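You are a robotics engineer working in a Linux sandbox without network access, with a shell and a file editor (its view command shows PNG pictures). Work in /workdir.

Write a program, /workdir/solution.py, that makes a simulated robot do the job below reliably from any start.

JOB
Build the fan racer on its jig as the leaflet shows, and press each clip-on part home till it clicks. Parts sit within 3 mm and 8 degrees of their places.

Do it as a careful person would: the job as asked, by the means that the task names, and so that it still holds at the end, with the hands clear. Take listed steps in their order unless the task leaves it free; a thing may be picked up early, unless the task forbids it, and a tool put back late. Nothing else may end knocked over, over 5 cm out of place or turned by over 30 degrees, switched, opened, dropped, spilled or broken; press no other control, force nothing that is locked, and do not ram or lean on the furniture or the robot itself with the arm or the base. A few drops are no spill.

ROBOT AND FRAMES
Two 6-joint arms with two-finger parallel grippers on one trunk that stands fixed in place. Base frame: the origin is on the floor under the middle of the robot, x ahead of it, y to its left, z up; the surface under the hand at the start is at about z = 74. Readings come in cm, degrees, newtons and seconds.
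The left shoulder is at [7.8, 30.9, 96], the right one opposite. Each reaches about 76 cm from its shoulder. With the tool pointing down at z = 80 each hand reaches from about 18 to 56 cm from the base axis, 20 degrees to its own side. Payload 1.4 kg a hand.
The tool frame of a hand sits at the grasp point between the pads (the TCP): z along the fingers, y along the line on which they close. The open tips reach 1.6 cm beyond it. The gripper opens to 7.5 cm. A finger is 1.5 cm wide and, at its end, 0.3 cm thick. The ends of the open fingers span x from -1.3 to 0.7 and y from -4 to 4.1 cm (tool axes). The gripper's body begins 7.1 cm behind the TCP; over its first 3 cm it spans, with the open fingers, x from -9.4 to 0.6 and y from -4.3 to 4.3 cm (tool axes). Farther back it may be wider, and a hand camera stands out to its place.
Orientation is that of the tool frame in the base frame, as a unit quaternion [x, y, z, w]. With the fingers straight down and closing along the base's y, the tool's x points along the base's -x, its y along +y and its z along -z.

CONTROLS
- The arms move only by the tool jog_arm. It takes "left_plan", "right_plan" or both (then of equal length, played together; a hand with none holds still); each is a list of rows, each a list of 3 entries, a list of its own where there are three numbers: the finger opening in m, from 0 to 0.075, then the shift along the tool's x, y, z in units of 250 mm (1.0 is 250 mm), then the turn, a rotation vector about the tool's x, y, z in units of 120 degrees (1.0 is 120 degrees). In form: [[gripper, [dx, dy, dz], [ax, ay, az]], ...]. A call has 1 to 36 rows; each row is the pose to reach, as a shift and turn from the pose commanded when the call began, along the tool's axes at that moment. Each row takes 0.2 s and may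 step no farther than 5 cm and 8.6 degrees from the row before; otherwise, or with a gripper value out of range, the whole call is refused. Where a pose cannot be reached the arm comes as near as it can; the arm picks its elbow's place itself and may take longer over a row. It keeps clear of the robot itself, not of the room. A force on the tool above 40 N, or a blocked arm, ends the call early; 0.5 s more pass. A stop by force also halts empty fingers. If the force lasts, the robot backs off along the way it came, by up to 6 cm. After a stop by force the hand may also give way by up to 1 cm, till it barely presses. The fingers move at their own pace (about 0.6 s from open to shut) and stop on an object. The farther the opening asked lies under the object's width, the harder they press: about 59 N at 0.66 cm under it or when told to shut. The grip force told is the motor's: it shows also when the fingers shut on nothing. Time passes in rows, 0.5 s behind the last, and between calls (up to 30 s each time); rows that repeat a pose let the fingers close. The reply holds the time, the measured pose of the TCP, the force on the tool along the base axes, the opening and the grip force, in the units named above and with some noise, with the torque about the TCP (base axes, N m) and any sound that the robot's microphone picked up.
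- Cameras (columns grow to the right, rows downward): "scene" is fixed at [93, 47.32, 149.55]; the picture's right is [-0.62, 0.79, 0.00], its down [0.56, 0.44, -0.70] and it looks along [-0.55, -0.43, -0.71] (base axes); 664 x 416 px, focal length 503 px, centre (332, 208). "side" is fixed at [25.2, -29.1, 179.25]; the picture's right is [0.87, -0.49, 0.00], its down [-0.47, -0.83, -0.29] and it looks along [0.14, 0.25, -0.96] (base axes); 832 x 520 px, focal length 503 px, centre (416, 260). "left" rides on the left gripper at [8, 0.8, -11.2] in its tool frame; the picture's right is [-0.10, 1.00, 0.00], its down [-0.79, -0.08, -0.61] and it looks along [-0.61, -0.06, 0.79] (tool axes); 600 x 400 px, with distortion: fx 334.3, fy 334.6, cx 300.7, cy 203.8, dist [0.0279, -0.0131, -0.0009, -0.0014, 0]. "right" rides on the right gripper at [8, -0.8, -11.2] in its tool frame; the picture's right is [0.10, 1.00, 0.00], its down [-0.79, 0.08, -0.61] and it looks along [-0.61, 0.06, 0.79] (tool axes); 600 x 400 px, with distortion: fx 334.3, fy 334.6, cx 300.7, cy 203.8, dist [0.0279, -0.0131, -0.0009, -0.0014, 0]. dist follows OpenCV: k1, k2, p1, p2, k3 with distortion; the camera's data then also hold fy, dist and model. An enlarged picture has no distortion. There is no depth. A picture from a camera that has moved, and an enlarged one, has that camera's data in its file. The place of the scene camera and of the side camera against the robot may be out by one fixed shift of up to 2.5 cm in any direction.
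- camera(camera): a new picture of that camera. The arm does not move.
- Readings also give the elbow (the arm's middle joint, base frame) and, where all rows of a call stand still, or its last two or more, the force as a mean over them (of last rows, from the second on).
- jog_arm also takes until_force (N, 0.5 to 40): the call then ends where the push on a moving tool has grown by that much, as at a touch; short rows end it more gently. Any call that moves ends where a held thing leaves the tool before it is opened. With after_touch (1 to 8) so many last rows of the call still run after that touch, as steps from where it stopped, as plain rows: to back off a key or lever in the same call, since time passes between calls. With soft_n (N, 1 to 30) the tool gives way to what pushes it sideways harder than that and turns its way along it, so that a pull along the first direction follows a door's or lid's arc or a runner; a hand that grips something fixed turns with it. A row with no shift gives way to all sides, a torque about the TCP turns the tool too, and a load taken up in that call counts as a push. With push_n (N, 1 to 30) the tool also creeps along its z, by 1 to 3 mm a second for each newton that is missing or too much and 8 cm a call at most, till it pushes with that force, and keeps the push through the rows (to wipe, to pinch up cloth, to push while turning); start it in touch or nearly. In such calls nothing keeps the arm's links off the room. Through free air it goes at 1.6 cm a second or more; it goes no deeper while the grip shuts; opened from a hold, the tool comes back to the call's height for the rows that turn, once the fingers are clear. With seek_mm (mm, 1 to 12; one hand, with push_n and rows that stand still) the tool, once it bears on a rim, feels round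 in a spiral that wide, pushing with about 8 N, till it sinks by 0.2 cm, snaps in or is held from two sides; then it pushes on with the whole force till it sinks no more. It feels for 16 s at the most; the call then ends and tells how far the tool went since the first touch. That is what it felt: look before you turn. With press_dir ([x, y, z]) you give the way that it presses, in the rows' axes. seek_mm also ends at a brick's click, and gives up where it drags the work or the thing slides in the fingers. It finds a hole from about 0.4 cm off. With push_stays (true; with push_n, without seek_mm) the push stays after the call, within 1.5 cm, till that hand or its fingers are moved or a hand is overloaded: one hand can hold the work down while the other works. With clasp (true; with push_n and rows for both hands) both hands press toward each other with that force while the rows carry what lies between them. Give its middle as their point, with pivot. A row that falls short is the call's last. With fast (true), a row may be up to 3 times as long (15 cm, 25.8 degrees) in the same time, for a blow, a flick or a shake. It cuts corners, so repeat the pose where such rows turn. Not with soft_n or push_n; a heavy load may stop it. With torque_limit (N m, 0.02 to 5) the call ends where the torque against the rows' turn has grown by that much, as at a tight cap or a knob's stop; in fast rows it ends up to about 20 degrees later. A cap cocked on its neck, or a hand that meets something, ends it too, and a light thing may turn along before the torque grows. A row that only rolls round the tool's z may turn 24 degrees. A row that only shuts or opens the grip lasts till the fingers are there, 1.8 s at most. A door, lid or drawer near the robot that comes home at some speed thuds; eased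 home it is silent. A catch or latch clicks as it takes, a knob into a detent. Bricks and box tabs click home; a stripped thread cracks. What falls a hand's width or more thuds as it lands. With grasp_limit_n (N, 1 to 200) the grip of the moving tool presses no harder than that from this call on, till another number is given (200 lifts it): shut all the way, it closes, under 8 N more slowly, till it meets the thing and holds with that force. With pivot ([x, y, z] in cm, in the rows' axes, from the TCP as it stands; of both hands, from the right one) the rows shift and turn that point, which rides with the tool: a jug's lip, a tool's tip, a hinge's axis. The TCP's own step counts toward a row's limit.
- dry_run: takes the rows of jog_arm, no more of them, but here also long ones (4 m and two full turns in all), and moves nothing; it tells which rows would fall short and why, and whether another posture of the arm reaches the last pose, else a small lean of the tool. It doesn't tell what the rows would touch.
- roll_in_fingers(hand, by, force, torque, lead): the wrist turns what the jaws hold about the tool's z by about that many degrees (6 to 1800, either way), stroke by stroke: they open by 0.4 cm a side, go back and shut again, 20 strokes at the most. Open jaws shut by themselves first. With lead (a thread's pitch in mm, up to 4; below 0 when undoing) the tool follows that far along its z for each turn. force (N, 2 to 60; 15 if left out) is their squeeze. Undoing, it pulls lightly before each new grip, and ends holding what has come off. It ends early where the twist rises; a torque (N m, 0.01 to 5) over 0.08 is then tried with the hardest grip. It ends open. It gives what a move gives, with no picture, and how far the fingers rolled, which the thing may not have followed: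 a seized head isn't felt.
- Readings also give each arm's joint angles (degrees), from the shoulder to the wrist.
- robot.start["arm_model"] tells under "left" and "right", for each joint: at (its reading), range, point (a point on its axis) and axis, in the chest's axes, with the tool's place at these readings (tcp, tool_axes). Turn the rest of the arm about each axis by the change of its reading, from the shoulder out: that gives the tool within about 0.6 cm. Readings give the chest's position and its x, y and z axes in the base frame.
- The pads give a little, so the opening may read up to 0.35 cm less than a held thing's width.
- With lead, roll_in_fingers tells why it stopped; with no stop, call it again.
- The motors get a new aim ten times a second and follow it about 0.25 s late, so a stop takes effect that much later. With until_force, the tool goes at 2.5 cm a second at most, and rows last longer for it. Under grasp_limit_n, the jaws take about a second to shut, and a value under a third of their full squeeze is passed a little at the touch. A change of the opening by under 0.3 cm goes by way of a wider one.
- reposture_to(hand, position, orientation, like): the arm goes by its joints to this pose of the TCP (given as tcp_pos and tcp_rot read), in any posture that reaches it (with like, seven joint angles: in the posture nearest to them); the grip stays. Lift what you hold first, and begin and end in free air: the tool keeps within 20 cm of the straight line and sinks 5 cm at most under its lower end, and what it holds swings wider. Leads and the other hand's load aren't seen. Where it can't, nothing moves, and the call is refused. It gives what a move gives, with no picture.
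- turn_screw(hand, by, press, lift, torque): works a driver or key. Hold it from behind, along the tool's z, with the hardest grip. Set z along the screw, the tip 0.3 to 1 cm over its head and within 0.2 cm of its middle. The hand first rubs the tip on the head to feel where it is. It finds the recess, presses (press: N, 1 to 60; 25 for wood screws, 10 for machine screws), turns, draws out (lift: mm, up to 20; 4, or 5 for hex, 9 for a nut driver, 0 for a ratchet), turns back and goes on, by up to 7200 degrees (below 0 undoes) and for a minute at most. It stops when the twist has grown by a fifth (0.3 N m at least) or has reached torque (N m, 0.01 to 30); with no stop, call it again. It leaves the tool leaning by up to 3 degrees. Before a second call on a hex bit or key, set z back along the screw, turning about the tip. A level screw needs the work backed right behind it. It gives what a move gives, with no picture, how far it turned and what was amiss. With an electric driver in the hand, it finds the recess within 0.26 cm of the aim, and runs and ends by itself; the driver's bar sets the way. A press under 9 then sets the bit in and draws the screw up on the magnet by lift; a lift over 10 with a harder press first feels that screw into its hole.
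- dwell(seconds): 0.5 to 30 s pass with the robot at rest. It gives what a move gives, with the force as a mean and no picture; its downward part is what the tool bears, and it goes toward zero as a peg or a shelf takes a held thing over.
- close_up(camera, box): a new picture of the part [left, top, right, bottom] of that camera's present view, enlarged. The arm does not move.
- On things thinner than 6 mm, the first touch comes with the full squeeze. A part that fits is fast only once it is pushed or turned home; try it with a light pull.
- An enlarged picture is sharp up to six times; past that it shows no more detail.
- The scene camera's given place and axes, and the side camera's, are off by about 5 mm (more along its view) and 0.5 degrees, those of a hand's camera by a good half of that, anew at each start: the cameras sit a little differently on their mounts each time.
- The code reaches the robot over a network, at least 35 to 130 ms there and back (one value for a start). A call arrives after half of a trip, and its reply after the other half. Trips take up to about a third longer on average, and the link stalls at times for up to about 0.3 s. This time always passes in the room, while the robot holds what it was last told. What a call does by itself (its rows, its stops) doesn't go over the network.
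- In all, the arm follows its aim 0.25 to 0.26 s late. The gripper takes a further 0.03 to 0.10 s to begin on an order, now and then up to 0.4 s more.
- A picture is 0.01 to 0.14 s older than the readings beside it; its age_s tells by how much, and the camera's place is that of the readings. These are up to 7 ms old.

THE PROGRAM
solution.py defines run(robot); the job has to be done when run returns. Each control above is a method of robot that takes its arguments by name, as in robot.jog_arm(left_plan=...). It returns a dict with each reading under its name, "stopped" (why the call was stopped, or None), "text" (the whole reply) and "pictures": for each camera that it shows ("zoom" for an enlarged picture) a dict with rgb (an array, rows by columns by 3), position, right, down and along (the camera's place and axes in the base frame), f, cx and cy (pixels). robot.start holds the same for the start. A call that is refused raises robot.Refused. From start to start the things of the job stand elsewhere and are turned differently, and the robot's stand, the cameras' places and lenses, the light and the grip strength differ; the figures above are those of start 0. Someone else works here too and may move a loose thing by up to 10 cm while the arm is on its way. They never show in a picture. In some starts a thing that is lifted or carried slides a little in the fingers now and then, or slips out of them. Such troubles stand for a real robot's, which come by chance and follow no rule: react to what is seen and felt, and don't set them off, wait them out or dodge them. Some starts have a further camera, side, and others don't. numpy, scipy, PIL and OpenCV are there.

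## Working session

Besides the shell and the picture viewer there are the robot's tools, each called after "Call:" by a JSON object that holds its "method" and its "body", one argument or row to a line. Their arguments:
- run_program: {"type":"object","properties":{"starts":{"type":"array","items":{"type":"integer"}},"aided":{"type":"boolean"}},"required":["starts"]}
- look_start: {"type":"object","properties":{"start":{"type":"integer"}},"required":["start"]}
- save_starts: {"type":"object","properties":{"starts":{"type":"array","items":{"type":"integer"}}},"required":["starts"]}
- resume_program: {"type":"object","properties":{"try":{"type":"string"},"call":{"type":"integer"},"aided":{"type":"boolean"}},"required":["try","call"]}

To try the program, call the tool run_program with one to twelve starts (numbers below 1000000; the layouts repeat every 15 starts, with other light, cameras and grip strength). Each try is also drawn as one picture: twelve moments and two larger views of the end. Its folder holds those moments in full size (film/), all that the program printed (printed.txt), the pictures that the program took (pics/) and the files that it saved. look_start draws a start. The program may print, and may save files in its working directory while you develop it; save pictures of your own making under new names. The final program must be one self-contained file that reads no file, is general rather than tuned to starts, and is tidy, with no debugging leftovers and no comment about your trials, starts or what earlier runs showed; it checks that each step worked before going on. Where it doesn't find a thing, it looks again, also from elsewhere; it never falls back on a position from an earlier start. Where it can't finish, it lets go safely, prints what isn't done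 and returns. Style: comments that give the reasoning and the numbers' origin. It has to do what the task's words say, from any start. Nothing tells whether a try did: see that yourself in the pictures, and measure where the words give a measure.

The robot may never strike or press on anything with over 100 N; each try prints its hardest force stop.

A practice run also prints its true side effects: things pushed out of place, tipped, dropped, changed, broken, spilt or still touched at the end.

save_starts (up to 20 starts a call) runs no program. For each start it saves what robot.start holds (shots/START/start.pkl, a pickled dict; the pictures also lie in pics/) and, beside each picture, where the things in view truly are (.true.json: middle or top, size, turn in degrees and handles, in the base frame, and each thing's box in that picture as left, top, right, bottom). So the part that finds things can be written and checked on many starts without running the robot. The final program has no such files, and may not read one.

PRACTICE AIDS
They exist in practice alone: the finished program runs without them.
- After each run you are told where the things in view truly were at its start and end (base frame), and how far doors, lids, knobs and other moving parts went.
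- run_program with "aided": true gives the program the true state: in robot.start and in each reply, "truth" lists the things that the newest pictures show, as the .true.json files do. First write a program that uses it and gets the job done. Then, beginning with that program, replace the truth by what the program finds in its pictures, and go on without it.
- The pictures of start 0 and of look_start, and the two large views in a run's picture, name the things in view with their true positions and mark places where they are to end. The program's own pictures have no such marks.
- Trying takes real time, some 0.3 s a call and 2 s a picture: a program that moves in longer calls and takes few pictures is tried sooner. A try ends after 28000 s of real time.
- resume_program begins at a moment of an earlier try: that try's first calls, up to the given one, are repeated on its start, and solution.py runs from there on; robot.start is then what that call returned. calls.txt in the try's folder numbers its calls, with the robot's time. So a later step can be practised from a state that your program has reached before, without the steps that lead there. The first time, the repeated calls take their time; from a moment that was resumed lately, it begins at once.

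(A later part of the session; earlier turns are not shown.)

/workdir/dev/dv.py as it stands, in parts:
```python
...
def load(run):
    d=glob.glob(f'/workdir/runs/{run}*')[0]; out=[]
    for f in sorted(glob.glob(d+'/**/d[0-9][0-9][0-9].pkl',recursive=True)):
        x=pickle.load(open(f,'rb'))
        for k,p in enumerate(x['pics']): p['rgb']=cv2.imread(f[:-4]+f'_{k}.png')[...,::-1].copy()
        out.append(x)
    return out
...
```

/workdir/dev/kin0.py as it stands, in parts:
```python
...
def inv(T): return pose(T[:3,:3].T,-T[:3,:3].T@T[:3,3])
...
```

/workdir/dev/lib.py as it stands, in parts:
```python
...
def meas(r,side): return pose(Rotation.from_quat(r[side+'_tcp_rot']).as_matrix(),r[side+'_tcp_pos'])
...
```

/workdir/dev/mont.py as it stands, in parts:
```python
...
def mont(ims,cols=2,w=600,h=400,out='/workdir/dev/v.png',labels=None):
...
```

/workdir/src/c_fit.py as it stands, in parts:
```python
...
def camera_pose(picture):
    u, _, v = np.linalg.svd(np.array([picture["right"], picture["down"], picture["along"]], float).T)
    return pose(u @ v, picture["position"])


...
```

View /workdir/start0/pics/000_scene.png

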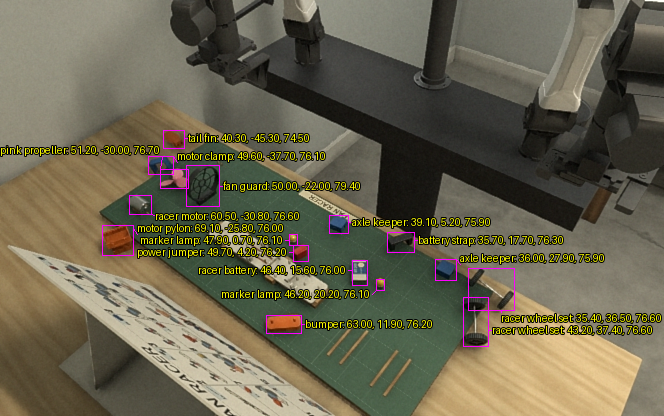

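View /workdir/dev/leaf1.png

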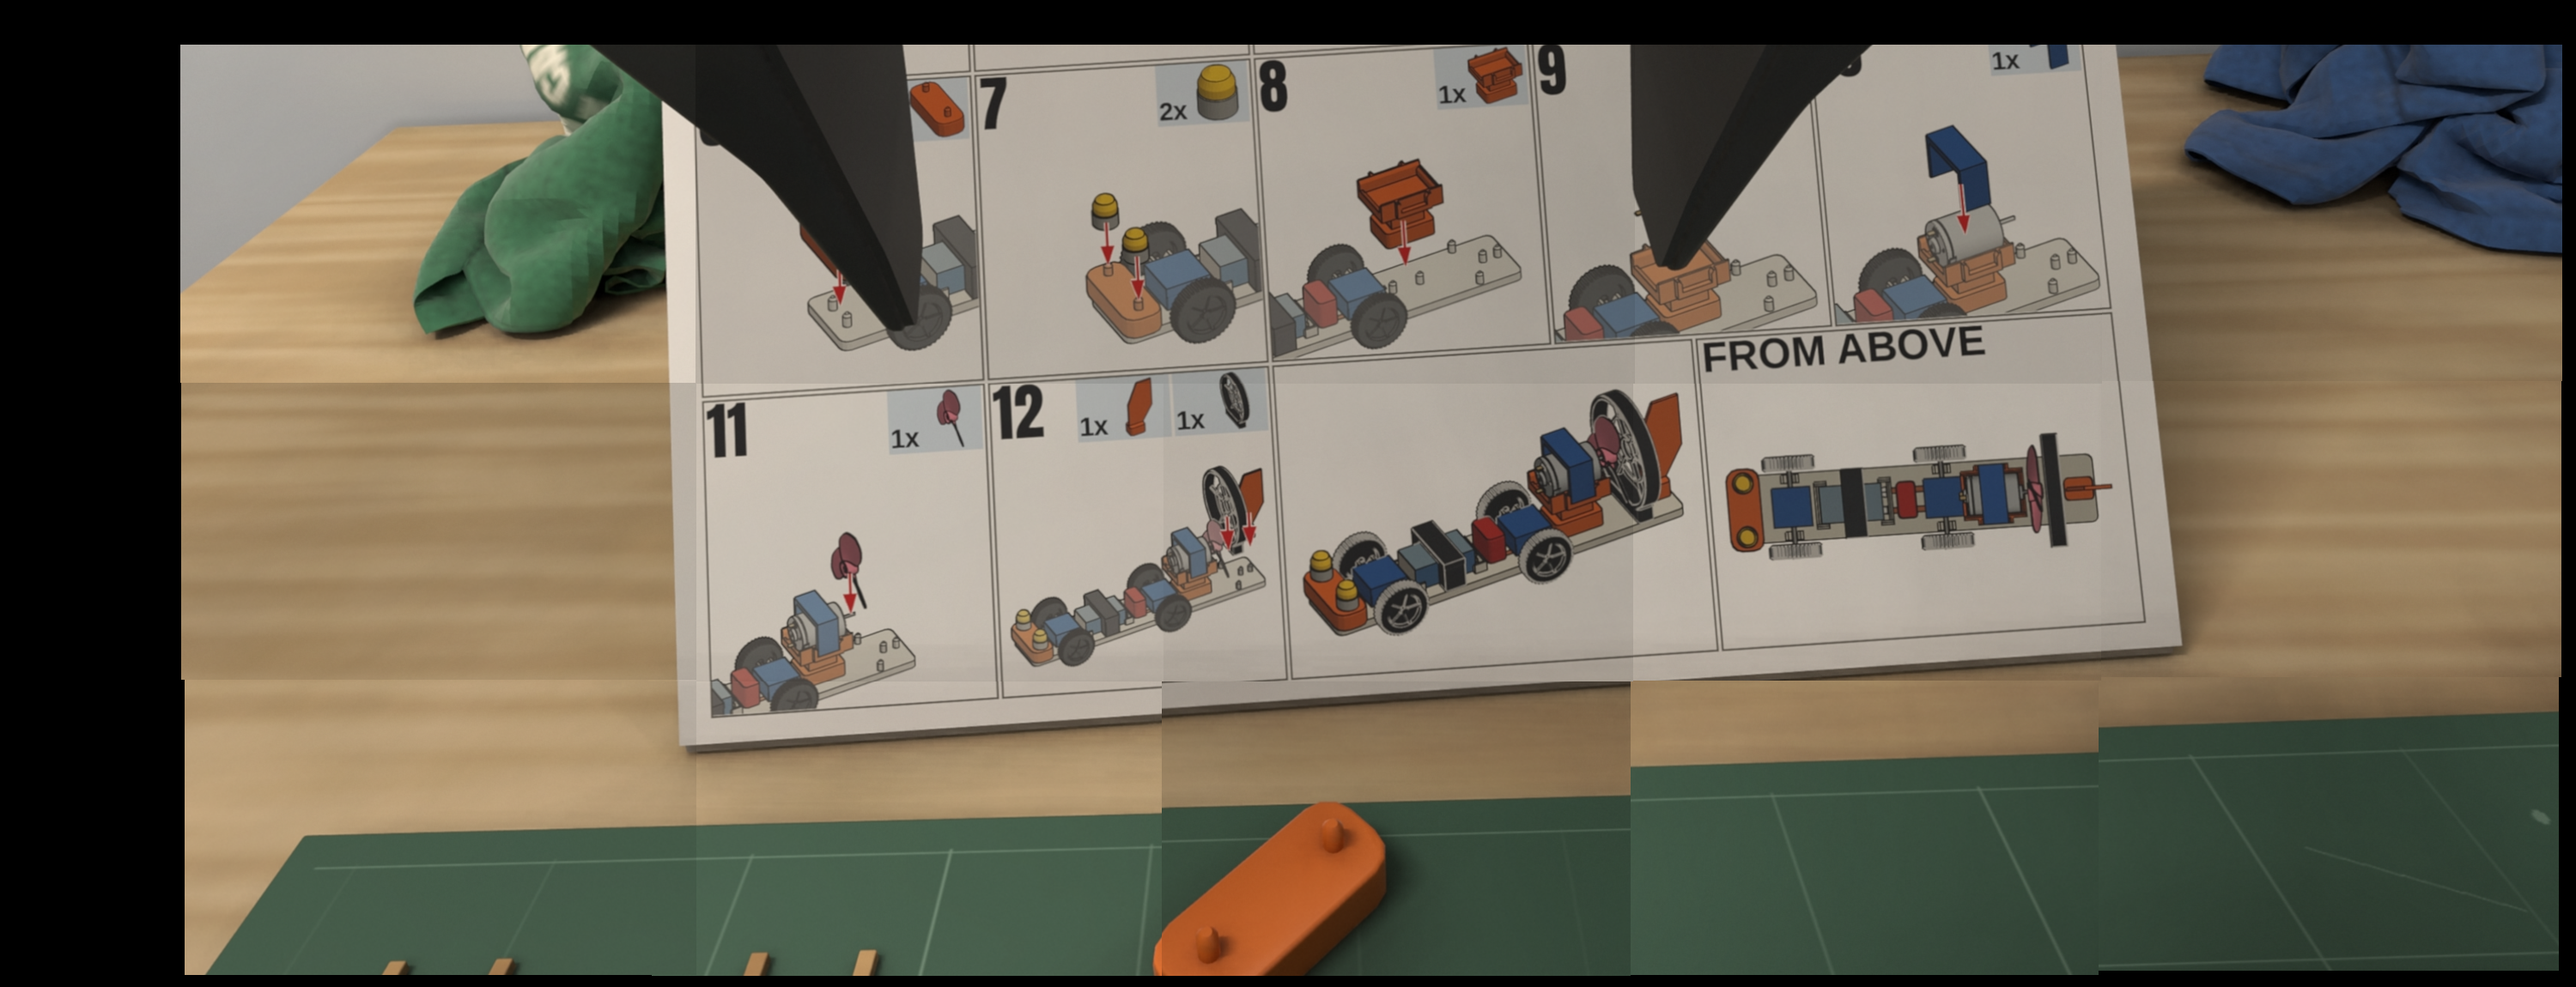

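View /workdir/dev/leaf2.png

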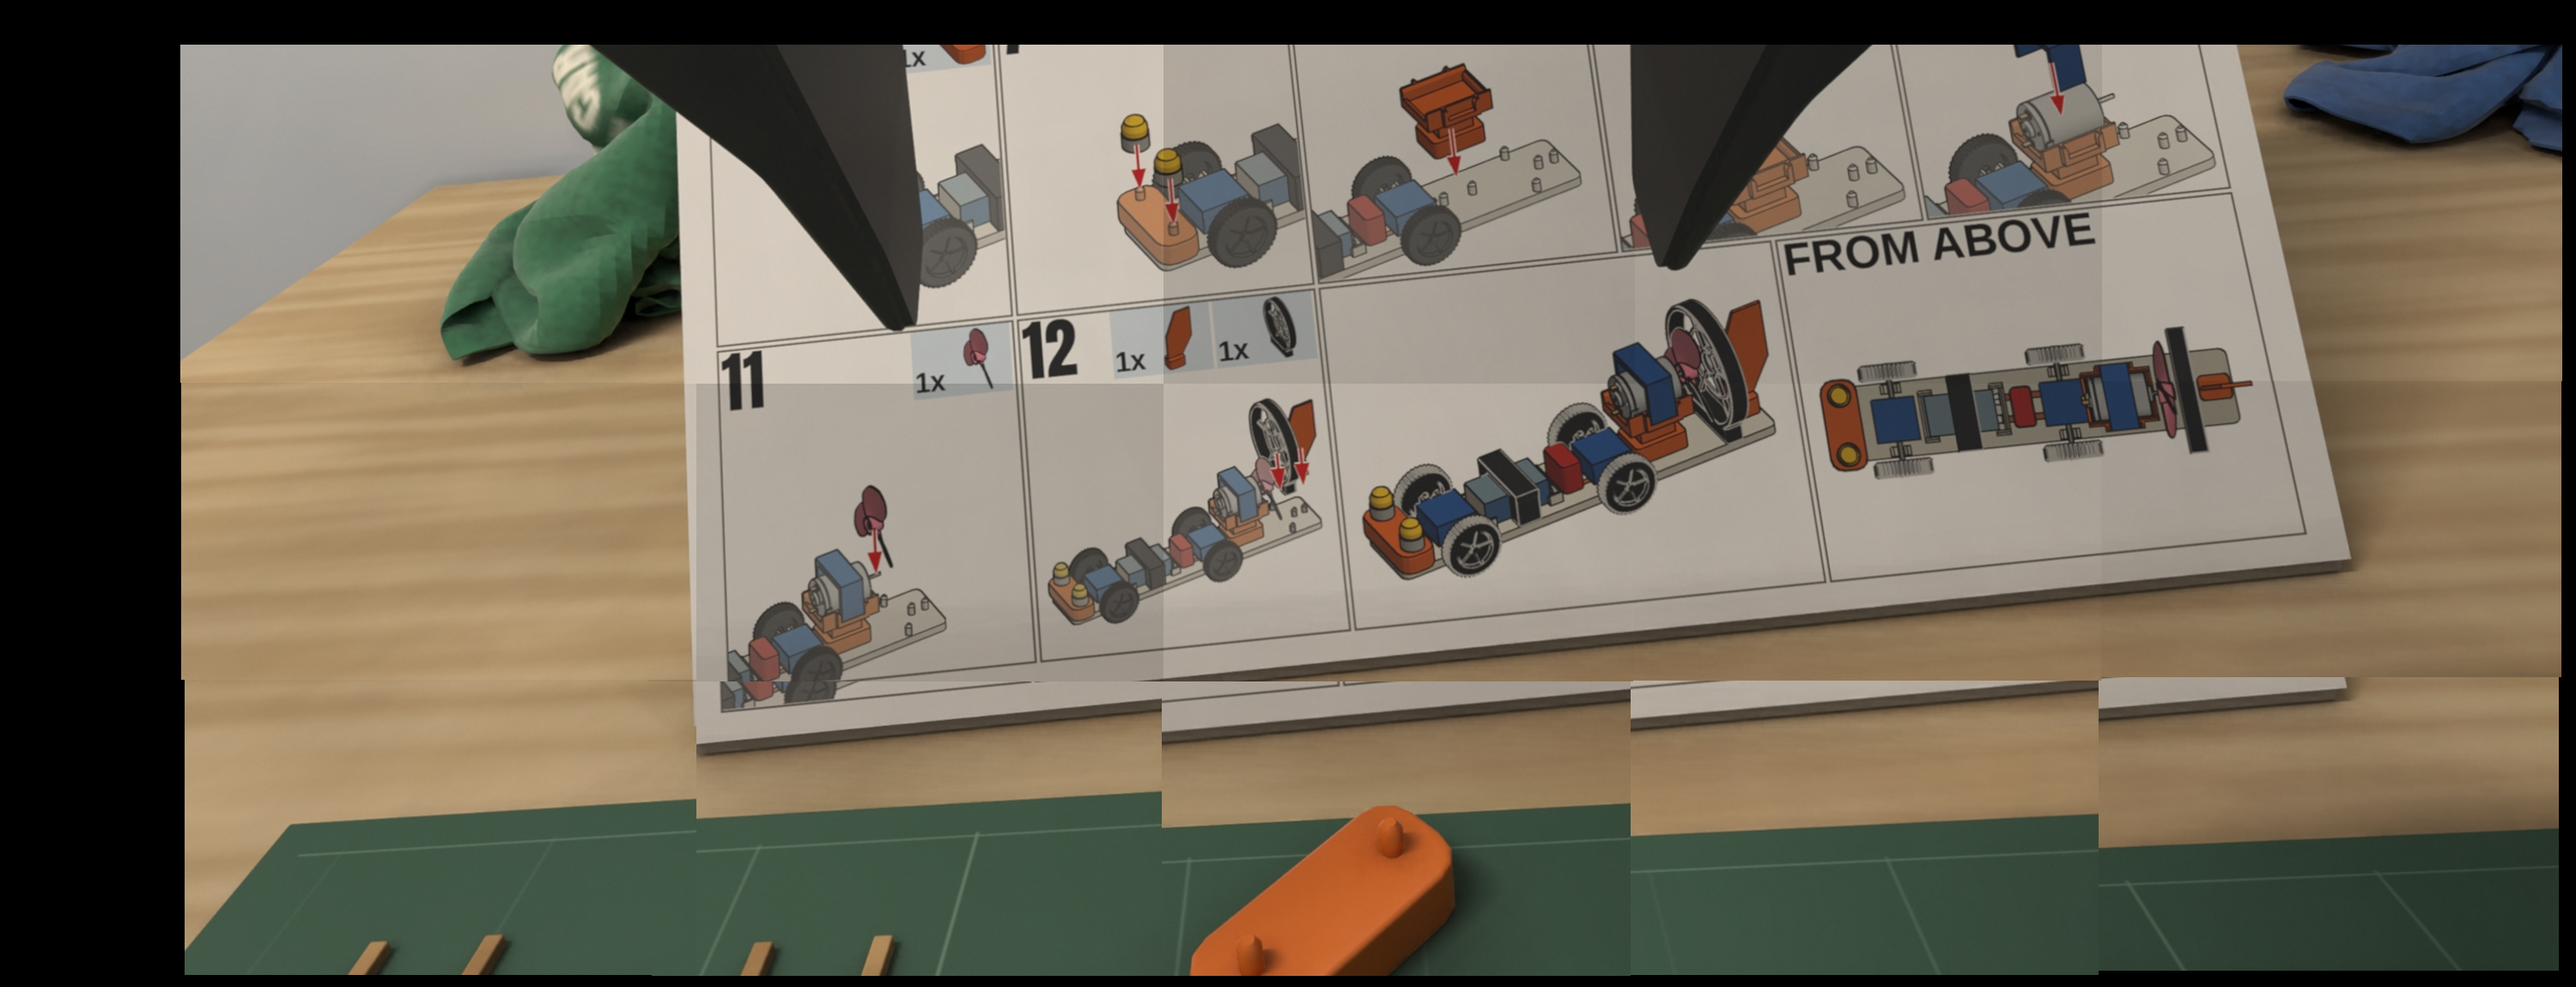

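```bash
cd /workdir && cat dev/t7.py dev/t8.py dev/t6.py dev/dv.py dev/mont.py dev/plot.py dev/e2.py; cat dev/truths.py; python3 dev/truths.py | head -60
```

```text
exec(open('/workdir/dev/lib.py').read())
import kin0
def jac(s,q):
    T=kin0.fk(s,q); return np.array([gap(kin0.fk(s,q+np.eye(6)[k]*.01),T)/rad(.01) for k in range(6)]).T
def feats(s,Tm,eye,back):
    q=kin0.ik(s,Tm); J=jac(s,q); R=Tm[:3,:3]; c=R@eye[:3,3]
    M=np.block([[R,np.zeros((3,3))],[skew(c)@R,R]])
    a=rad(q); 
    sag=np.c_[J[:,1]*J[5,1]/50,J[:,2]*J[5,2]/30,J[:,3]*J[5,3]/15,J[:,4]*J[5,4]/15]
    gain=J*(a-rad([0,30,90,45,0,0]))
    return np.c_[J,M,np.eye(6)[:,3:],sag,gain,J*back],np.r_[rad(np.ones(6)*2),rad(np.ones(3)*.3),np.ones(3)*.3,np.ones(3)*.3,rad(np.ones(4)*.7),rad(np.ones(6)*.2),rad(np.ones(6)*.15)]
for run in ('005','007_start2','007_start10','006_start8'):
  for side in ('left','right'):
    R=[r for r in pickle.load(open(f'/workdir/dev/cam_{run}.pkl','rb')) if r['side']==side]
    if len(R)<5: continue
    A=[];b=[];qp=None
    for r in R:
        Tm=meas(r['r'],side); q=kin0.ik(side,Tm); back=np.zeros(6) if qp is None else np.tanh((q-qp)/1.); qp=q
        if r['sup']<.3: continue
        X,sg=feats(side,Tm,inv(Tm)@r['read'],back); A.append(X); b.append(gap(r['true']@inv(r['read'])@Tm,Tm))
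    A=np.array(A);b=np.array(b); w=1/np.r_[rad(np.ones(3)*.15),np.ones(3)*.08]
    for n in (15,19,31):
        def solve(idx):
            X=(A[idx][:,:,:n]*w[:,None]).reshape(-1,n); y=(b[idx]*w).ravel(); return np.linalg.solve(X.T@X+np.diag(sg[:n]**-2.),X.T@y)
        E=np.array([b[i]-A[i][:,:n]@solve([j for j in range(len(b)) if j!=i]) for i in range(len(b))]); x=solve(list(range(len(b))))
        print(run,side,n,'loo',deg(E[:,:3].std(0)).round(2),E[:,3:].std(0).round(2))
    print('   off',deg(x[:6]).round(1),'mount',deg(x[6:9]).round(1),x[9:12].round(2),'base',x[12:15].round(2),'sag',deg(x[15:19]).round(1),'gain',deg(x[19:25]).round(1),'back',deg(x[25:]).round(2))
exec(open('/workdir/dev/lib.py').read()); exec(open('/workdir/dev/sf.py').read())
p=dict(xf=.6,xb=-.5,t0=.27,zk=-1.1,xk=-3.3,t1=.72,x2=-7.,t2=2.3,i0=0.,i1=0.,i2=.1,xf2=.6,tb=.5)
def fing(p,w):
    L=[]; r=.06
    for s in(-1,1):
        st=[(1.6-r,p['xf'],p['xb'],p['i0'],p['t0'],p['t0']),(p['zk'],p['xf'],p['xk'],p['i1'],p['t1'],p['tb']),(-5,p['xf2'],p['x2'],p['i2'],p['t2'],p['t2'])]
        for a in(0,1): L.append(Piece([(x,s*(w/2+y),z) for z,xf,xb,i,t,tb in st[a:a+2] for x,y in((xf-r,i+r),(xf-r,t-r),(xb+r,i+r),(xb+r,tb-r))],BLACK,r,smooth=True))
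    return L
D=load('008'); S=[]; W=set()
for i,x in enumerate(D[:15]):
    own=x['tag'].startswith(('own','rown')); cam=x['cam']; side=cam if own else 'left'
    w=round(x['r'][side+'_width'],1); W.add(w); Tm=meas(x['r'],side)
    V=[View(q,Node(camera_pose(q))) for q in x['pics'][-1:]]
    if own: node=Node(Tm,.25,.3)
    else:
        node=Node(Tm,1.5,4)
        # centre on the dark blob
        im=V[0].rgb.mean(2)[:250]<70; ys,xs=np.nonzero(im); tip=np.array([xs[ys>0].mean(),0])
        im=V[0].rgb.mean(2); m=im[150:]<70; ys,xs=np.nonzero(m); top=ys.min(); sel=ys<top+25; px=np.array([(xs[sel].min()+xs[sel].max())/2,150+top])
        if w>1: sel=ys<top+55; px=np.array([(xs[sel].min()+xs[sel].max())/2,150+top+10])
        tipw=apply(Tm,[0,0,1.6]); o=V[0].eye.T[:3,3]; node=Node(moved(Tm,o+V[0].rays(px)*norm(tipw-o)-tipw),1.,3)
    th=Thing(fing(p,w),node); f=Fit(V,[th],(.8,.5,.3,.2,.1)); print(i,x['tag'],w,round(f.support()[0],2),gap(inv(Tm)@node.T,np.eye(4)).round(3))
    S.append((V,[th],{th:w}))
p0=dict(p)
for reach in(.25,.12,.06): sd,sup=shapefit(p,list(p),S,lambda p:{w:fing(p,w) for w in W},reach,iters=2,p0=p0,verbose=False)
print(' '.join(f'{a}={p[a]:.2f}~{sd[a]:.2f}' for a in p),np.round(sup,2))
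ims=[]
for i,(V,th,r) in enumerate(S):
    th[0].pieces=fing(p,r[th[0]]); f=Fit(V,th,(.07,),spacing=4); ims.append(draw(V[0],f,flip=True)); print(i,gap(inv(th[0].node.prior)@th[0].node.T,np.eye(4)).round(3))
mont([ims[i] for i in(0,3,5,1,6,7,8,9,10)],3,600,400)
exec(open('/workdir/dev/lib.py').read())
import kin0
for run in ('005','007_start2','007_start10','006_start8','008'):
    R=pickle.load(open(f'/workdir/dev/cam_{run}.pkl','rb')); print(run)
    for r in R:
        if r['sup']<.3: continue
        s=r['side']; Tm=meas(r['r'],s); Tt=r['true']@inv(r['read'])@Tm
        q=kin0.ik(s,Tm); qt=kin0.ik(s,Tt); G=gap(Tt,Tm)
        if run=='005' and r['i']%2: continue
        print(f"{r['i']:2d}",s[0],np.round(q).astype(int),np.round(qt-q,1),'|',deg(G[:3]).round(1),G[3:].round(2), r['tag'] if run=='008' else '')
import sys,glob,pickle,cv2,numpy as np
sys.path.insert(0,'/workdir/dev')
from mont import mont
def load(run):
    d=glob.glob(f'/workdir/runs/{run}*')[0]; out=[]
    for f in sorted(glob.glob(d+'/**/d[0-9][0-9][0-9].pkl',recursive=True)):
        x=pickle.load(open(f,'rb'))
        for k,p in enumerate(x['pics']): p['rgb']=cv2.imread(f[:-4]+f'_{k}.png')[...,::-1].copy()
        out.append(x)
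    return out
if __name__=='__main__':
    D=load(sys.argv[1])
    if len(sys.argv)==2: print([(i,x['tag'][-8:],x['cam'][:2]) for i,x in enumerate(D)])
    else:
        cols,w=int(sys.argv[2]),int(sys.argv[3]); ims=[];lab=[]
        for a in sys.argv[4:]:
            i,k=(a.split('.')+['-1'])[:2]; x=D[int(i)]; im=x['pics'][int(k)]['rgb'][...,::-1]
            if x['cam'] in('left','right'): im=im[::-1,::-1]
            ims.append(np.ascontiguousarray(im)); lab.append(a)
        mont(ims,cols,w,w*2//3,labels=lab)
import cv2,numpy as np,sys
def mont(ims,cols=2,w=600,h=400,out='/workdir/dev/v.png',labels=None):
    cells=[]
    for k,i in enumerate(ims):
        s=min(w/i.shape[1],h/i.shape[0]); j=cv2.resize(i,None,fx=s,fy=s,interpolation=cv2.INTER_AREA if s<1 else cv2.INTER_CUBIC) if abs(s-1)>.02 else i
        c=np.zeros((h,w,3),np.uint8); j=j[:h,:w]; c[:j.shape[0],:j.shape[1]]=j
        if labels: cv2.putText(c,str(labels[k]),(3,14),0,.45,(0,255,255),1)
        cells.append(c)
    while len(cells)%cols: cells.append(np.zeros((h,w,3),np.uint8))
    cv2.imwrite(out,np.vstack([np.hstack(cells[i:i+cols]) for i in range(0,len(cells),cols)]))
if __name__=='__main__':
    import glob,os
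    a=sys.argv[1:]; flip='-f' in a; a=[x for x in a if x!='-f']
    run=glob.glob(f'/workdir/runs/{a[0]}*')[0]; cols=int(a[1]); w=int(a[2])
    fs=[f for n in a[3:] for f in sorted(glob.glob(f'{run}/pics/{int(n):03d}_*.png'))]
    ims=[cv2.imread(f) for f in fs]
    if flip: ims=[np.ascontiguousarray(i[::-1,::-1]) for i in ims]
    mont(ims,cols,w,w*2//3,labels=[os.path.basename(f)[:-4] for f in fs])
import cv2,numpy as np
def plot(series,w=300,h=220,title='',xl=None,yl=None):
    im=np.full((h,w,3),255,np.uint8)
    X=np.concatenate([s[0] for s in series]);Y=np.concatenate([s[1] for s in series])
    xl=xl or (X.min(),X.max()); yl=yl or (Y.min(),Y.max())
    f=lambda x,y:(int((x-xl[0])/(xl[1]-xl[0]+1e-9)*(w-10)+5),int(h-5-(y-yl[0])/(yl[1]-yl[0]+1e-9)*(h-10)))
    cv2.line(im,f(xl[0],0),f(xl[1],0),(200,200,200)); cv2.line(im,f(0,yl[0]),f(0,yl[1]),(200,200,200))
    cols=[(200,0,0),(0,140,0),(0,0,220),(160,0,160),(0,150,200),(100,100,0)]
    for k,(x,y) in enumerate(series):
        P=[f(a,b) for a,b in zip(x,y)]
        for a,b in zip(P[:-1],P[1:]): cv2.line(im,a,b,cols[k%6],1,cv2.LINE_AA)
    cv2.putText(im,f'{title} y[{yl[0]:.2f},{yl[1]:.2f}]',(4,12),0,.4,(0,0,0)); cv2.rectangle(im,(0,0),(w-1,h-1),(0,0,0))
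    return im
def run(robot):
    A={s:Arm(robot,s) for s in ('left','right')}
    log=[]
    def both(Q,hold=0,tag='',n=1):
        kw={}
        for s,a in A.items():
            Ts=[fk(s,q[s]) for q in Q]+[fk(s,Q[-1][s])]*hold
            kw[s+'_plan']=[a.row(T) for T in Ts]; a.cmd=Ts[-1]
        r=robot.jog_arm(**kw); r.pop('pictures',None); log.append((tag,Q[-1],r)); return r
    def dw(t,Q,tag):
        r=robot.dwell(seconds=t); r.pop('pictures',None); log.append((tag,Q,r))
    for k,(x,y,z,tilt) in enumerate(((55,12,88,28),(38,22,88,0))):
        q0={}
        for s,sg in (('left',1),('right',-1)):
            T=pose(toolR(0,tilt),[x,sg*y,z]); 
            r=robot.reposture_to(hand=s,position=list(T[:3,3]),orientation=list(Rot.from_matrix(T[:3,:3]).as_quat())); A[s].cmd=T; q0[s]=ik(s,T)
            print(r['time'],np.round(ik(s,meas(r,s))-q0[s],2),np.round(meas(r,s)[:3,3]-T[:3,3],2))
            if k==0 and s=='left': print(r['text'])
        dw(1,q0,'rest%d'%k)
        sgn=np.array([1,1,-1,1,1,1.])
        for d in list(np.arange(.25,2.1,.25))+list(np.arange(1.75,-2.1,-.25))+list(np.arange(-1.75,.1,.25)):
            Q={s:q0[s]+d*sgn for s in A}; both([Q],0,'tri%d'%k)
        for t in (.5,.5,1,3): dw(t,Q,'creep%d'%k)
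        for d in (2,0,-2,0):
            Q={s:q0[s]+d*sgn for s in A}; both([Q],0,'big%d'%k)
            for t in (.5,1): dw(t,Q,'big%d'%k)
        for amp in (1.2,-1.2):
            Qs=[{s:q0[s]+amp*(1-i/12)*(-1)**(i//2)*sgn for s in A} for i in range(13)]; both(Qs,0,'dith%d'%k); dw(1,q0,'dith%d'%k)
    pickle.dump(log,open('log.pkl','wb'))
    t=time.time(); p=robot.close_up(camera='left',box=[0,0,600,400])['pictures']['zoom']; print(time.time()-t,p['rgb'].shape,p['f'],p['cx'],p['cy'],list(p))
    t=time.time(); p=robot.close_up(camera='left',box=[150,50,450,350])['pictures']['zoom']; print(time.time()-t,p['rgb'].shape,p['f'],p['cx'],p['cy'])
    t=time.time(); p=robot.camera(camera='left')['pictures']['left']; print(time.time()-t,p['rgb'].shape,p['f'],p['cx'],p['cy'])
    t=time.time(); p=robot.close_up(camera='scene',box=[0,0,332,208])['pictures']['zoom']; print(time.time()-t,p['rgb'].shape,p['f'],p['cx'],p['cy'])
import json,glob,collections
T=collections.defaultdict(list)
for s in range(15):
    seen={}
    for f in glob.glob(f'shots/{s}/pics/*.true.json'):
        for t in json.load(open(f))['things']:
            seen[(t['name'],tuple(t['centre']))]=t
    for k,t in sorted(seen.items()):
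        T[t['name']].append((s,t))
for n,l in T.items():
    print(n, set(tuple(t['size']) for s,t in l))
    print('   '+' | '.join(f"{s}: {t['centre'][0]:.0f},{t['centre'][1]:.0f},{t['centre'][2]} y{t['yaw']:.0f} t{t['tilt']}" for s,t in l))
axle keeper {(2.8, 2.8, 1.5)}
   0: 36,28,75.9 y4 t0 | 0: 39,5,75.9 y-171 t0 | 1: 28,13,75.5 y-147 t26 | 1: 57,3,75.9 y-67 t0 | 2: 39,30,75.9 y-76 t0 | 2: 44,32,75.9 y29 t0 | 3: 43,29,75.9 y-5 t0 | 3: 52,1,75.9 y11 t0 | 4: 31,-12,75.9 y-159 t0 | 4: 40,11,75.9 y167 t0 | 5: 33,22,75.3 y76 t28 | 5: 34,16,75.6 y-138 t31 | 6: 44,28,75.6 y-129 t32 | 6: 46,9,75.9 y112 t0 | 7: 42,15,75.9 y-117 t0 | 7: 51,30,75.9 y-141 t0 | 8: 33,14,75.9 y-39 t0 | 8: 39,39,75.4 y-34 t20 | 9: 28,32,75.4 y147 t23 | 9: 59,-12,75.9 y139 t0 | 10: 37,3,75.9 y153 t0 | 10: 45,30,75.9 y157 t0 | 11: 41,11,75.9 y81 t0 | 11: 70,7,75.9 y174 t0 | 12: 31,37,75.9 y23 t0 | 12: 46,41,75.9 y5 t0 | 13: 36,29,75.9 y179 t0 | 13: 57,6,75.9 y28 t0 | 14: 33,-3,75.4 y-177 t33 | 14: 49,29,75.9 y-44 t0
battery strap {(1.6, 4.9, 2.2)}
   0: 36,18,76.3 y-119 t0 | 1: 35,-32,76.3 y61 t0 | 2: 43,5,76.3 y155 t0 | 3: 40,-8,75.8 y77 t18 | 4: 41,5,76.3 y29 t0 | 5: 45,-26,76.3 y32 t0 | 6: 59,-24,76.3 y77 t0 | 7: 36,-1,76.3 y-67 t0 | 8: 35,-22,76.3 y-152 t0 | 9: 30,3,75.8 y-117 t18 | 10: 32,37,74.8 y-177 t90 | 11: 43,-12,76.3 y176 t0 | 12: 41,21,76.3 y66 t0 | 13: 44,5,76.3 y149 t0 | 14: 48,-2,76.3 y160 t0
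bumper {(2.4, 5.8, 2.0)}
   0: 63,12,76.2 y43 t0 | 1: 43,2,76.2 y173 t0 | 2: 28,16,75.0 y-10 t0 | 3: 56,38,75.5 y90 t32 | 4: 39,-1,76.2 y96 t0 | 5: 37,44,75.6 y106 t23 | 6: 29,17,76.0 y-95 t22 | 7: 44,29,76.2 y-146 t0 | 8: 47,38,75.5 y-90 t36 | 9: 31,11,76.2 y-34 t0 | 10: 52,41,76.2 y10 t0 | 11: 56,26,76.2 y-128 t0 | 12: 28,28,75.0 y8 t0 | 13: 28,27,75.0 y13 t0 | 14: 57,35,75.0 y-64 t0
fan guard {(1.2, 7.8, 8.4)}
   0: 50,-22,79.4 y-90 t0 | 1: 45,-27,79.4 y-90 t0 | 2: 45,-22,79.4 y-90 t0 | 3: 55,-22,79.4 y-90 t0 | 4: 45,-32,79.4 y-90 t0 | 5: 50,-17,79.4 y-90 t0 | 6: 45,-32,79.4 y-90 t0 | 7: 50,-22,79.4 y-90 t0 | 8: 45,-22,79.4 y-90 t0 | 9: 45,-27,79.4 y-90 t0 | 10: 50,-17,79.4 y-90 t0 | 11: 55,-32,79.4 y-90 t0 | 12: 45,-17,79.4 y-90 t0 | 13: 45,-27,79.4 y-90 t0 | 14: 50,-27,79.4 y-90 t0
marker lamp {(1.5, 1.4, 1.8)}
   0: 46,20,76.1 y-173 t0 | 0: 48,1,76.1 y125 t0 | 1: 33,-9,76.1 y-40 t0 | 1: 59,26,76.1 y23 t0 | 2: 31,9,76.1 y-170 t0 | 2: 44,38,74.9 y-167 t0 | 3: 38,31,74.9 y-95 t0 | 3: 66,35,76.1 y-70 t0 | 4: 56,3,76.1 y-154 t0 | 4: 57,29,74.9 y19 t0 | 5: 49,-1,76.1 y-36 t0 | 5: 60,15,76.1 y-97 t0 | 6: 31,-21,76.1 y-133 t0 | 6: 60,-9,76.1 y-23 t0 | 7: 58,16,76.1 y9 t0 | 7: 64,27,76.1 y-70 t0 | 8: 40,27,76.1 y170 t0 | 8: 58,17,76.1 y-177 t0 | 9: 53,21,76.1 y-30 t0 | 9: 57,29,76.1 y-81 t0 | 10: 36,16,76.1 y112 t0 | 10: 64,1,76.1 y42 t0 | 11: 54,-9,76.1 y165 t0 | 11: 66,8,76.1 y-79 t0 | 12: 58,22,76.1 y158 t0 | 12: 60,34,76.1 y-69 t0 | 13: 43,27,76.1 y113 t0 | 13: 63,20,74.9 y-179 t0 | 14: 64,-4,76.1 y4 t0 | 14: 66,5,76.1 y20 t0
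motor clamp {(1.8, 4.2, 3.0)}
   0: 50,-38,76.1 y34 t17 | 1: 51,-22,76.7 y-121 t0 | 2: 32,-1,76.7 y43 t0 | 3: 39,-20,76.1 y102 t17 | 4: 33,-27,76.7 y-57 t0 | 5: 38,-4,76.7 y-58 t0 | 6: 43,-11,76.7 y176 t0 | 7: 33,-33,76.1 y-104 t17 | 8: 40,-17,76.7 y141 t0 | 9: 50,-20,76.7 y89 t0 | 10: 65,8,76.7 y106 t0 | 11: 39,-22,76.1 y51 t17 | 12: 40,-24,76.7 y-140 t0 | 13: 35,-41,76.7 y-84 t0 | 14: 38,-36,76.7 y-21 t0
motor pylon {(4.5, 4.2, 4.0)}
   0: 69,-26,76.0 y158 t0 | 1: 45,-44,76.6 y49 t20 | 2: 59,4,77.2 y97 t0 | 3: 60,-17,77.2 y5 t0 | 4: 59,-18,77.2 y-156 t0 | 5: 42,-17,77.2 y132 t0 | 6: 30,-34,77.2 y-149 t0 | 7: 48,8,77.2 y154 t0 | 8: 33,-36,77.2 y36 t0 | 9: 59,-28,77.2 y-36 t0 | 10: 36,-11,77.2 y32 t0 | 11: 41,-45,77.2 y141 t0 | 12: 61,-29,77.2 y103 t0 | 13: 65,-29,75.8 y-78 t74 | 14: 64,-44,76.5 y65 t23
pink propeller {(5.8, 6.2, 1.0)}
   0: 51,-30,76.7 y-90 t0 | 1: 46,-35,76.7 y-90 t0 | 2: 46,-30,76.7 y-90 t0 | 3: 56,-30,76.7 y-90 t0 | 4: 46,-40,76.7 y-90 t0 | 5: 51,-25,76.7 y-90 t0 | 6: 46,-40,76.7 y-90 t0 | 7: 51,-30,76.7 y-90 t0 | 8: 46,-30,76.7 y-90 t0 | 9: 46,-35,76.7 y-90 t0 | 10: 51,-25,76.7 y-90 t0 | 11: 56,-40,76.7 y-90 t0 | 12: 46,-25,76.7 y-90 t0 | 13: 46,-35,76.7 y-90 t0 | 14: 51,-35,76.7 y-90 t0
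power jumper {(1.4, 2.6, 2.0)}
   0: 50,4,76.2 y-106 t0 | 1: 60,-22,76.2 y170 t0 | 2: 58,-4,76.2 y67 t0 | 3: 70,2,76.2 y150 t0 | 4: 36,-50,74.7 y152 t90 | 5: 63,-6,76.2 y-126 t0 | 6: 30,-41,76.2 y152 t0 | 7: 42,-39,74.7 y164 t90 | 8: 41,-7,76.2 y37 t0 | 9: 40,-32,76.2 y-130 t0 | 10: 33,-18,74.7 y-27 t90 | 11: 44,0,76.2 y3 t0 | 12: 48,-34,75.0 y-53 t0 | 13: 31,15,76.2 y-29 t0 | 14: 41,18,76.2 y120 t0
racer battery {(4.8, 2.6, 1.7)}
   0: 46,16,76.0 y-143 t0 | 1: 32,-26,76.0 y73 t0 | 2: 32,-19,76.0 y-121 t0 | 3: 40,-0,76.0 y-173 t0 | 4: 37,-12,76.0 y-65 t0 | 5: 48,20,76.0 y106 t0 | 6: 28,-8,75.7 y117 t25 | 7: 37,18,76.0 y96 t0 | 8: 42,9,76.0 y-21 t0 | 9: 35,-10,76.0 y-94 t0 | 10: 58,-14,76.0 y-100 t0 | 11: 47,26,76.0 y90 t0 | 12: 29,-14,75.9 y-37 t23 | 13: 45,20,76.0 y-46 t0 | 14: 40,9,76.0 y17 t0
racer motor {(2.7, 2.7, 5.7)}
   0: 60,-31,76.6 y-180 t90 | 1: 56,-36,76.6 y-180 t90 | 2: 56,-31,76.6 y-180 t90 | 3: 66,-31,76.6 y-180 t90 | 4: 56,-41,76.6 y-180 t90 | 5: 60,-26,76.6 y-180 t90 | 6: 56,-41,76.6 y-180 t90 | 7: 60,-31,76.6 y-180 t90 | 8: 56,-31,76.6 y-180 t90 | 9: 56,-36,76.6 y-180 t90 | 10: 60,-26,76.6 y-180 t90 | 11: 66,-41,76.6 y-180 t90 | 12: 56,-26,76.6 y-180 t90 | 13: 56,-36,76.6 y-180 t90 | 14: 60,-36,76.6 y-180 t90
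racer wheel set {(3.8, 7.2, 3.8)}
   0: 35,36,76.6 y177 t11 | 0: 43,37,76.6 y122 t11 | 1: 35,22,77.1 y153 t0 | 1: 38,37,75.9 y161 t55 | 2: 38,40,76.6 y179 t11 | 2: 53,38,76.6 y127 t11 | 3: 41,39,76.6 y176 t11 | 3: 51,16,77.1 y-167 t0 | 4: 44,27,76.6 y30 t11 | 4: 58,16,77.1 y-128 t0 | 5: 45,9,77.1 y37 t0 | 5: 53,41,77.1 y-98 t0 | 6: 36,30,75.9 y82 t0 | 6: 38,22,77.1 y10 t0 | 7: 50,39,76.6 y149 t11 | 7: 65,35,76.6 y83 t11 | 8: 31,32,76.6 y95 t11 | 8: 58,10,77.1 y110 t0 | 9: 47,34,76.6 y163 t11 | 9: 58,8,77.1 y-40 t0 | 10: 46,45,76.5 y-151 t16 | 10: 58,39,77.1 y-171 t0 | 11: 50,11,77.1 y173 t0 | 11: 69,27,76.6 y134 t11 | 12: 36,9,77.1 y142 t0 | 12: 58,8,77.1 y33 t0 | 13: 50,28,77.1 y-123 t28 | 13: 62,27,76.6 y89 t13 | 14: 42,30,77.1 y77 t0 | 14: 62,14,77.1 y-72 t0
tail fin {(3.4, 1.6, 7.4)}
   0: 40,-45,74.5 y179 t96 | 1: 44,-17,78.9 y106 t0 | 2: 60,-34,78.9 y-92 t0 | 3: 46,-12,78.9 y-11 t0 | 4: 33,-42,78.9 y-44 t0 | 5: 68,-22,77.7 y-140 t0 | 6: 38,-9,78.9 y133 t0 | 7: 48,-2,78.9 y-74 t0 | 8: 32,-10,78.9 y49 t0 | 9: 31,-20,78.9 y-46 t0 | 10: 46,-34,77.7 y162 t0 | 11: 49,-7,78.9 y100 t0 | 12: 38,-31,78.9 y16 t0 | 13: 39,-22,78.9 y-115 t0 | 14: 40,-42,78.9 y-1 t0
```

```bash
cd /workdir && cat > dev/t11.py <<'E'
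exec(open('/workdir/dev/lib.py').read())
for s in range(15):
    st=pickle.load(open(f'/workdir/shots/{s}/start.pkl','rb'))
    print(s,st['chest position'],st['left_tcp_pos'],st['right_tcp_pos'],{k:(np.round(p['position']).astype(int).tolist(),p['rgb'].shape[:2],round(p['f'])) for k,p in st['pictures'].items() if k in('scene','side')})
print(list(st)); 
for side in('left','right'):
    print([(j.get('at'),j.get('range')) for j in st['arm_model'][side]['joints']] if 'joints' in st['arm_model'][side] else st['arm_model'][side])
    print((inv(meas(st,side))@camera_pose(st['pictures'][side])).round(3))
print({k:(v if k!='rgb' else 0) for k,v in st['pictures']['left'].items()})
L=pickle.load(open(glob.glob('/workdir/runs/009_start0/**/log.pkl',recursive=True)[0],'rb')); print(L[3][2]['text'])
E
python3 dev/t11.py
```

```text
0 [-0.0, -0.02, 96.0] [27.93, 43.78, 100.55] [33.51, -21.07, 97.4] {'scene': ([93, 47, 150], (416, 664), 503), 'side': ([25, -29, 179], (520, 832), 503)}
1 [-0.01, -0.01, 96.01] [26.6, 5.82, 101.48] [34.45, -28.64, 97.45] {'scene': ([81, 37, 161], (416, 664), 510), 'side': ([-36, 75, 218], (520, 832), 714)}
2 [-0.01, 0.0, 95.99] [30.73, 12.73, 97.47] [30.68, -12.9, 99.54] {'scene': ([37, 74, 149], (416, 664), 432), 'side': ([88, -44, 152], (520, 832), 525)}
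3 [0.0, 0.0, 96.0] [25.34, 10.56, 102.02] [26.82, -45.9, 99.47] {'scene': ([106, -12, 160], (416, 664), 468), 'side': ([22, 2, 181], (520, 832), 637)}
4 [0.02, -0.0, 96.0] [29.94, 39.76, 97.22] [32.35, -22.49, 100.29] {'scene': ([84, 25, 165], (416, 664), 478), 'side': ([7, 41, 165], (520, 832), 714)}
5 [0.0, 0.0, 96.0] [30.47, 13.36, 97.49] [25.18, -47.39, 97.29] {'scene': ([36, 75, 146], (416, 664), 409), 'side': ([97, -45, 153], (520, 832), 677)}
6 [-0.0, -0.02, 96.0] [32.08, 10.0, 97.49] [35.93, -23.22, 97.46] {'scene': ([76, -61, 149], (416, 664), 407), 'side': ([25, -32, 174], (520, 832), 587)}
7 [0.01, 0.01, 96.0] [26.33, 46.69, 101.98] [29.64, -15.38, 97.44] {'scene': ([86, -30, 162], (416, 664), 443), 'side': ([-50, 144, 229], (520, 832), 714)}
8 [0.0, 0.01, 96.0] [26.7, 45.57, 97.32] [29.01, -16.54, 100.5] {'scene': ([61, 63, 153], (416, 664), 438), 'side': ([-49, 86, 202], (520, 832), 714)}
9 [-0.01, 0.01, 95.99] [27.07, 4.26, 97.58] [29.47, -15.75, 97.43] {'scene': ([92, -34, 153], (416, 664), 479), 'side': ([18, 71, 144], (520, 832), 566)}
10 [-0.01, -0.0, 96.02] [34.02, 19.79, 97.51] [28.88, -42.13, 97.19] {'scene': ([99, 11, 164], (416, 664), 500), 'side': ([13, 53, 164], (520, 832), 455)}
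11 [-0.0, 0.01, 96.01] [27.76, 43.94, 97.34] [34.33, -19.85, 97.43] {'scene': ([69, -60, 161], (416, 664), 412), 'side': ([23, 55, 161], (520, 832), 618)}
12 [-0.01, -0.0, 96.01] [30.55, 13.42, 97.55] [34.54, -19.48, 97.41] {'scene': ([94, 10, 160], (416, 664), 568), 'side': ([-10, 93, 219], (520, 832), 714)}
13 [0.01, 0.01, 96.01] [28.14, 43.25, 97.21] [29.85, -15.76, 101.48] {'scene': ([78, 59, 155], (416, 664), 467), 'side': ([-31, 106, 205], (520, 832), 714)}
14 [0.01, -0.02, 96.0] [28.36, 42.8, 100.49] [29.64, -15.44, 100.01] {'scene': ([91, 40, 164], (416, 664), 484), 'side': ([4, -25, 217], (520, 832), 714)}
['stopped', 'text', 'time', 'left_tcp_pos', 'left_tcp_rot', 'left_wrist_force', 'left_torque', 'left_width', 'left_grasp_force', 'left_joint angles', 'left_elbow', 'right_tcp_pos', 'right_tcp_rot', 'right_wrist_force', 'right_torque', 'right_width', 'right_grasp_force', 'right_joint angles', 'right_elbow', 'chest position', 'chest axes', 'pictures', 'arm_model']
{'at': [-25.19, 5.79, 0.0, 93.0, 81.5, 90.71, -25.1], 'range': [[-148.0, 173.0], [-88.0, 118.0], [0.0, 0.0], [2.0, 175.0], [-88.0, 88.0], [2.0, 178.0], [-118.0, 118.0]], 'point': [[6.0, 30.0, -4.09], [7.81, 30.85, 0.0], [7.81, 30.85, 0.0], [10.22, 31.98, 26.27], [32.96, 42.68, 28.45], [36.5, 44.34, 21.03], [32.89, 42.69, 17.52]], 'axis': [[0.0, 0.0, -1.0], [-0.4256, 0.9049, 0.0], [0.0, 0.0, 0.0], [-0.4256, 0.9049, 0.0], [-0.4256, 0.9049, 0.0], [0.9049, 0.4255, -0.0051], [0.0099, -0.009, 0.9999]], 'slides': [False, False, False, False, False, False, False], 'tcp': [28.36, 42.8, 4.47], 'tool_axes': [[-1.0, -0.0016, 0.0099], [-0.0015, 1.0, 0.009], [-0.0099, 0.009, -0.9999]]}
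[[ -0.099  -0.787  -0.61    8.   ]
 [  0.995  -0.078  -0.061   0.815]
 [  0.     -0.613   0.79  -11.104]
 [  0.      0.      0.      1.   ]]
{'at': [27.2, 9.38, 0.0, 89.82, 80.41, 89.48, 27.15], 'range': [[-148.0, 173.0], [-88.0, 118.0], [0.0, 0.0], [2.0, 175.0], [-88.0, 88.0], [2.0, 178.0], [-118.0, 118.0]], 'point': [[6.0, -30.0, -4.09], [7.78, -29.08, 0.0], [7.78, -29.08, 0.0], [11.61, -27.12, 26.05], [33.97, -15.63, 28.05], [37.53, -13.8, 20.68], [34.02, -15.57, 17.12]], 'axis': [[0.0, 0.0, 1.0], [-0.457, 0.8895, 0.0], [0.0, 0.0, 0.0], [-0.457, 0.8895, 0.0], [-0.457, 0.8895, 0.0], [-0.8894, -0.457, -0.0068], [0.0019, 0.0111, -0.9999]], 'slides': [False, False, False, False, False, False, False], 'tcp': [29.65, -15.42, 4.01], 'tool_axes': [[-1.0, -0.0008, -0.0019], [-0.0008, 0.9999, 0.0111], [0.0019, 0.0111, -0.9999]]}
[[  0.098  -0.787  -0.61    8.018]
 [  0.995   0.077   0.06   -0.768]
 [ -0.     -0.613   0.79  -11.174]
 [  0.      0.      0.      1.   ]]
{'position': array([ 20.47,  43.51, 111.68]), 'right': array([0.097, 0.995, 0.007]), 'down': array([ 0.793, -0.081,  0.604]), 'along': array([ 0.602, -0.053, -0.797]), 'f': 334.3, 'cx': 300.7, 'cy': 203.8, 'fy': 334.6, 'dist': array([ 0.028, -0.013, -0.001, -0.001,  0.   ]), 'model': 'radial', 'age_s': 0.023, 'rgb': 0}
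time: 6.6
left_tcp_pos: [55.15, 12.55, 88.22]
left_tcp_rot: [-0.002, 0.97, 0.005, 0.244]
left_wrist_force: [-2.7, 1.0, 0.1]
left_torque: [-0.04, 0.01, 0.01]
left_width: 7.49
left_grasp_force: 0.1
left_joint angles: [21.3, 43.7, 0.0, 68.1, 41.9, 100.4, 19.1]
left_elbow: [24.81, 22.71, 115.1]
right_tcp_pos: [54.74, -11.45, 88.01]
right_tcp_rot: [-0.001, 0.971, 0.006, 0.24]
right_wrist_force: [-5.8, -2.1, -1.0]
right_torque: [-0.02, -0.03, 0.05]
right_width: 7.49
right_grasp_force: 0.2
right_joint angles: [22.3, 43.8, 0.0, 68.3, 41.7, 99.6, 19.9]
right_elbow: [24.8, -22.29, 115.1]
left joints allow a turn about the tool's z of: [140.0, -100.0]
right joints allow a turn about the tool's z of: [100.0, -140.0]
chest position: [-0.0, -0.02, 96.0]
chest axes: [[1.0, 0.0, 0.0], [0.0, 1.0, 0.0], [0.0, 0.0, 1.0]]
```

```bash
cd /workdir && python3 - <<'E'
exec(open('/workdir/dev/lib.py').read())
ims=[]
for s in (0,3,4,6,11,13):
    st=pickle.load(open(f'/workdir/shots/{s}/start.pkl','rb'))
    ims.append(st['pictures']['side' if 'side' in st['pictures'] and s in(0,3,13) else 'scene']['rgb'][...,::-1].copy())
mont(ims,2,832,520)
E
```

```text
(no output)
```

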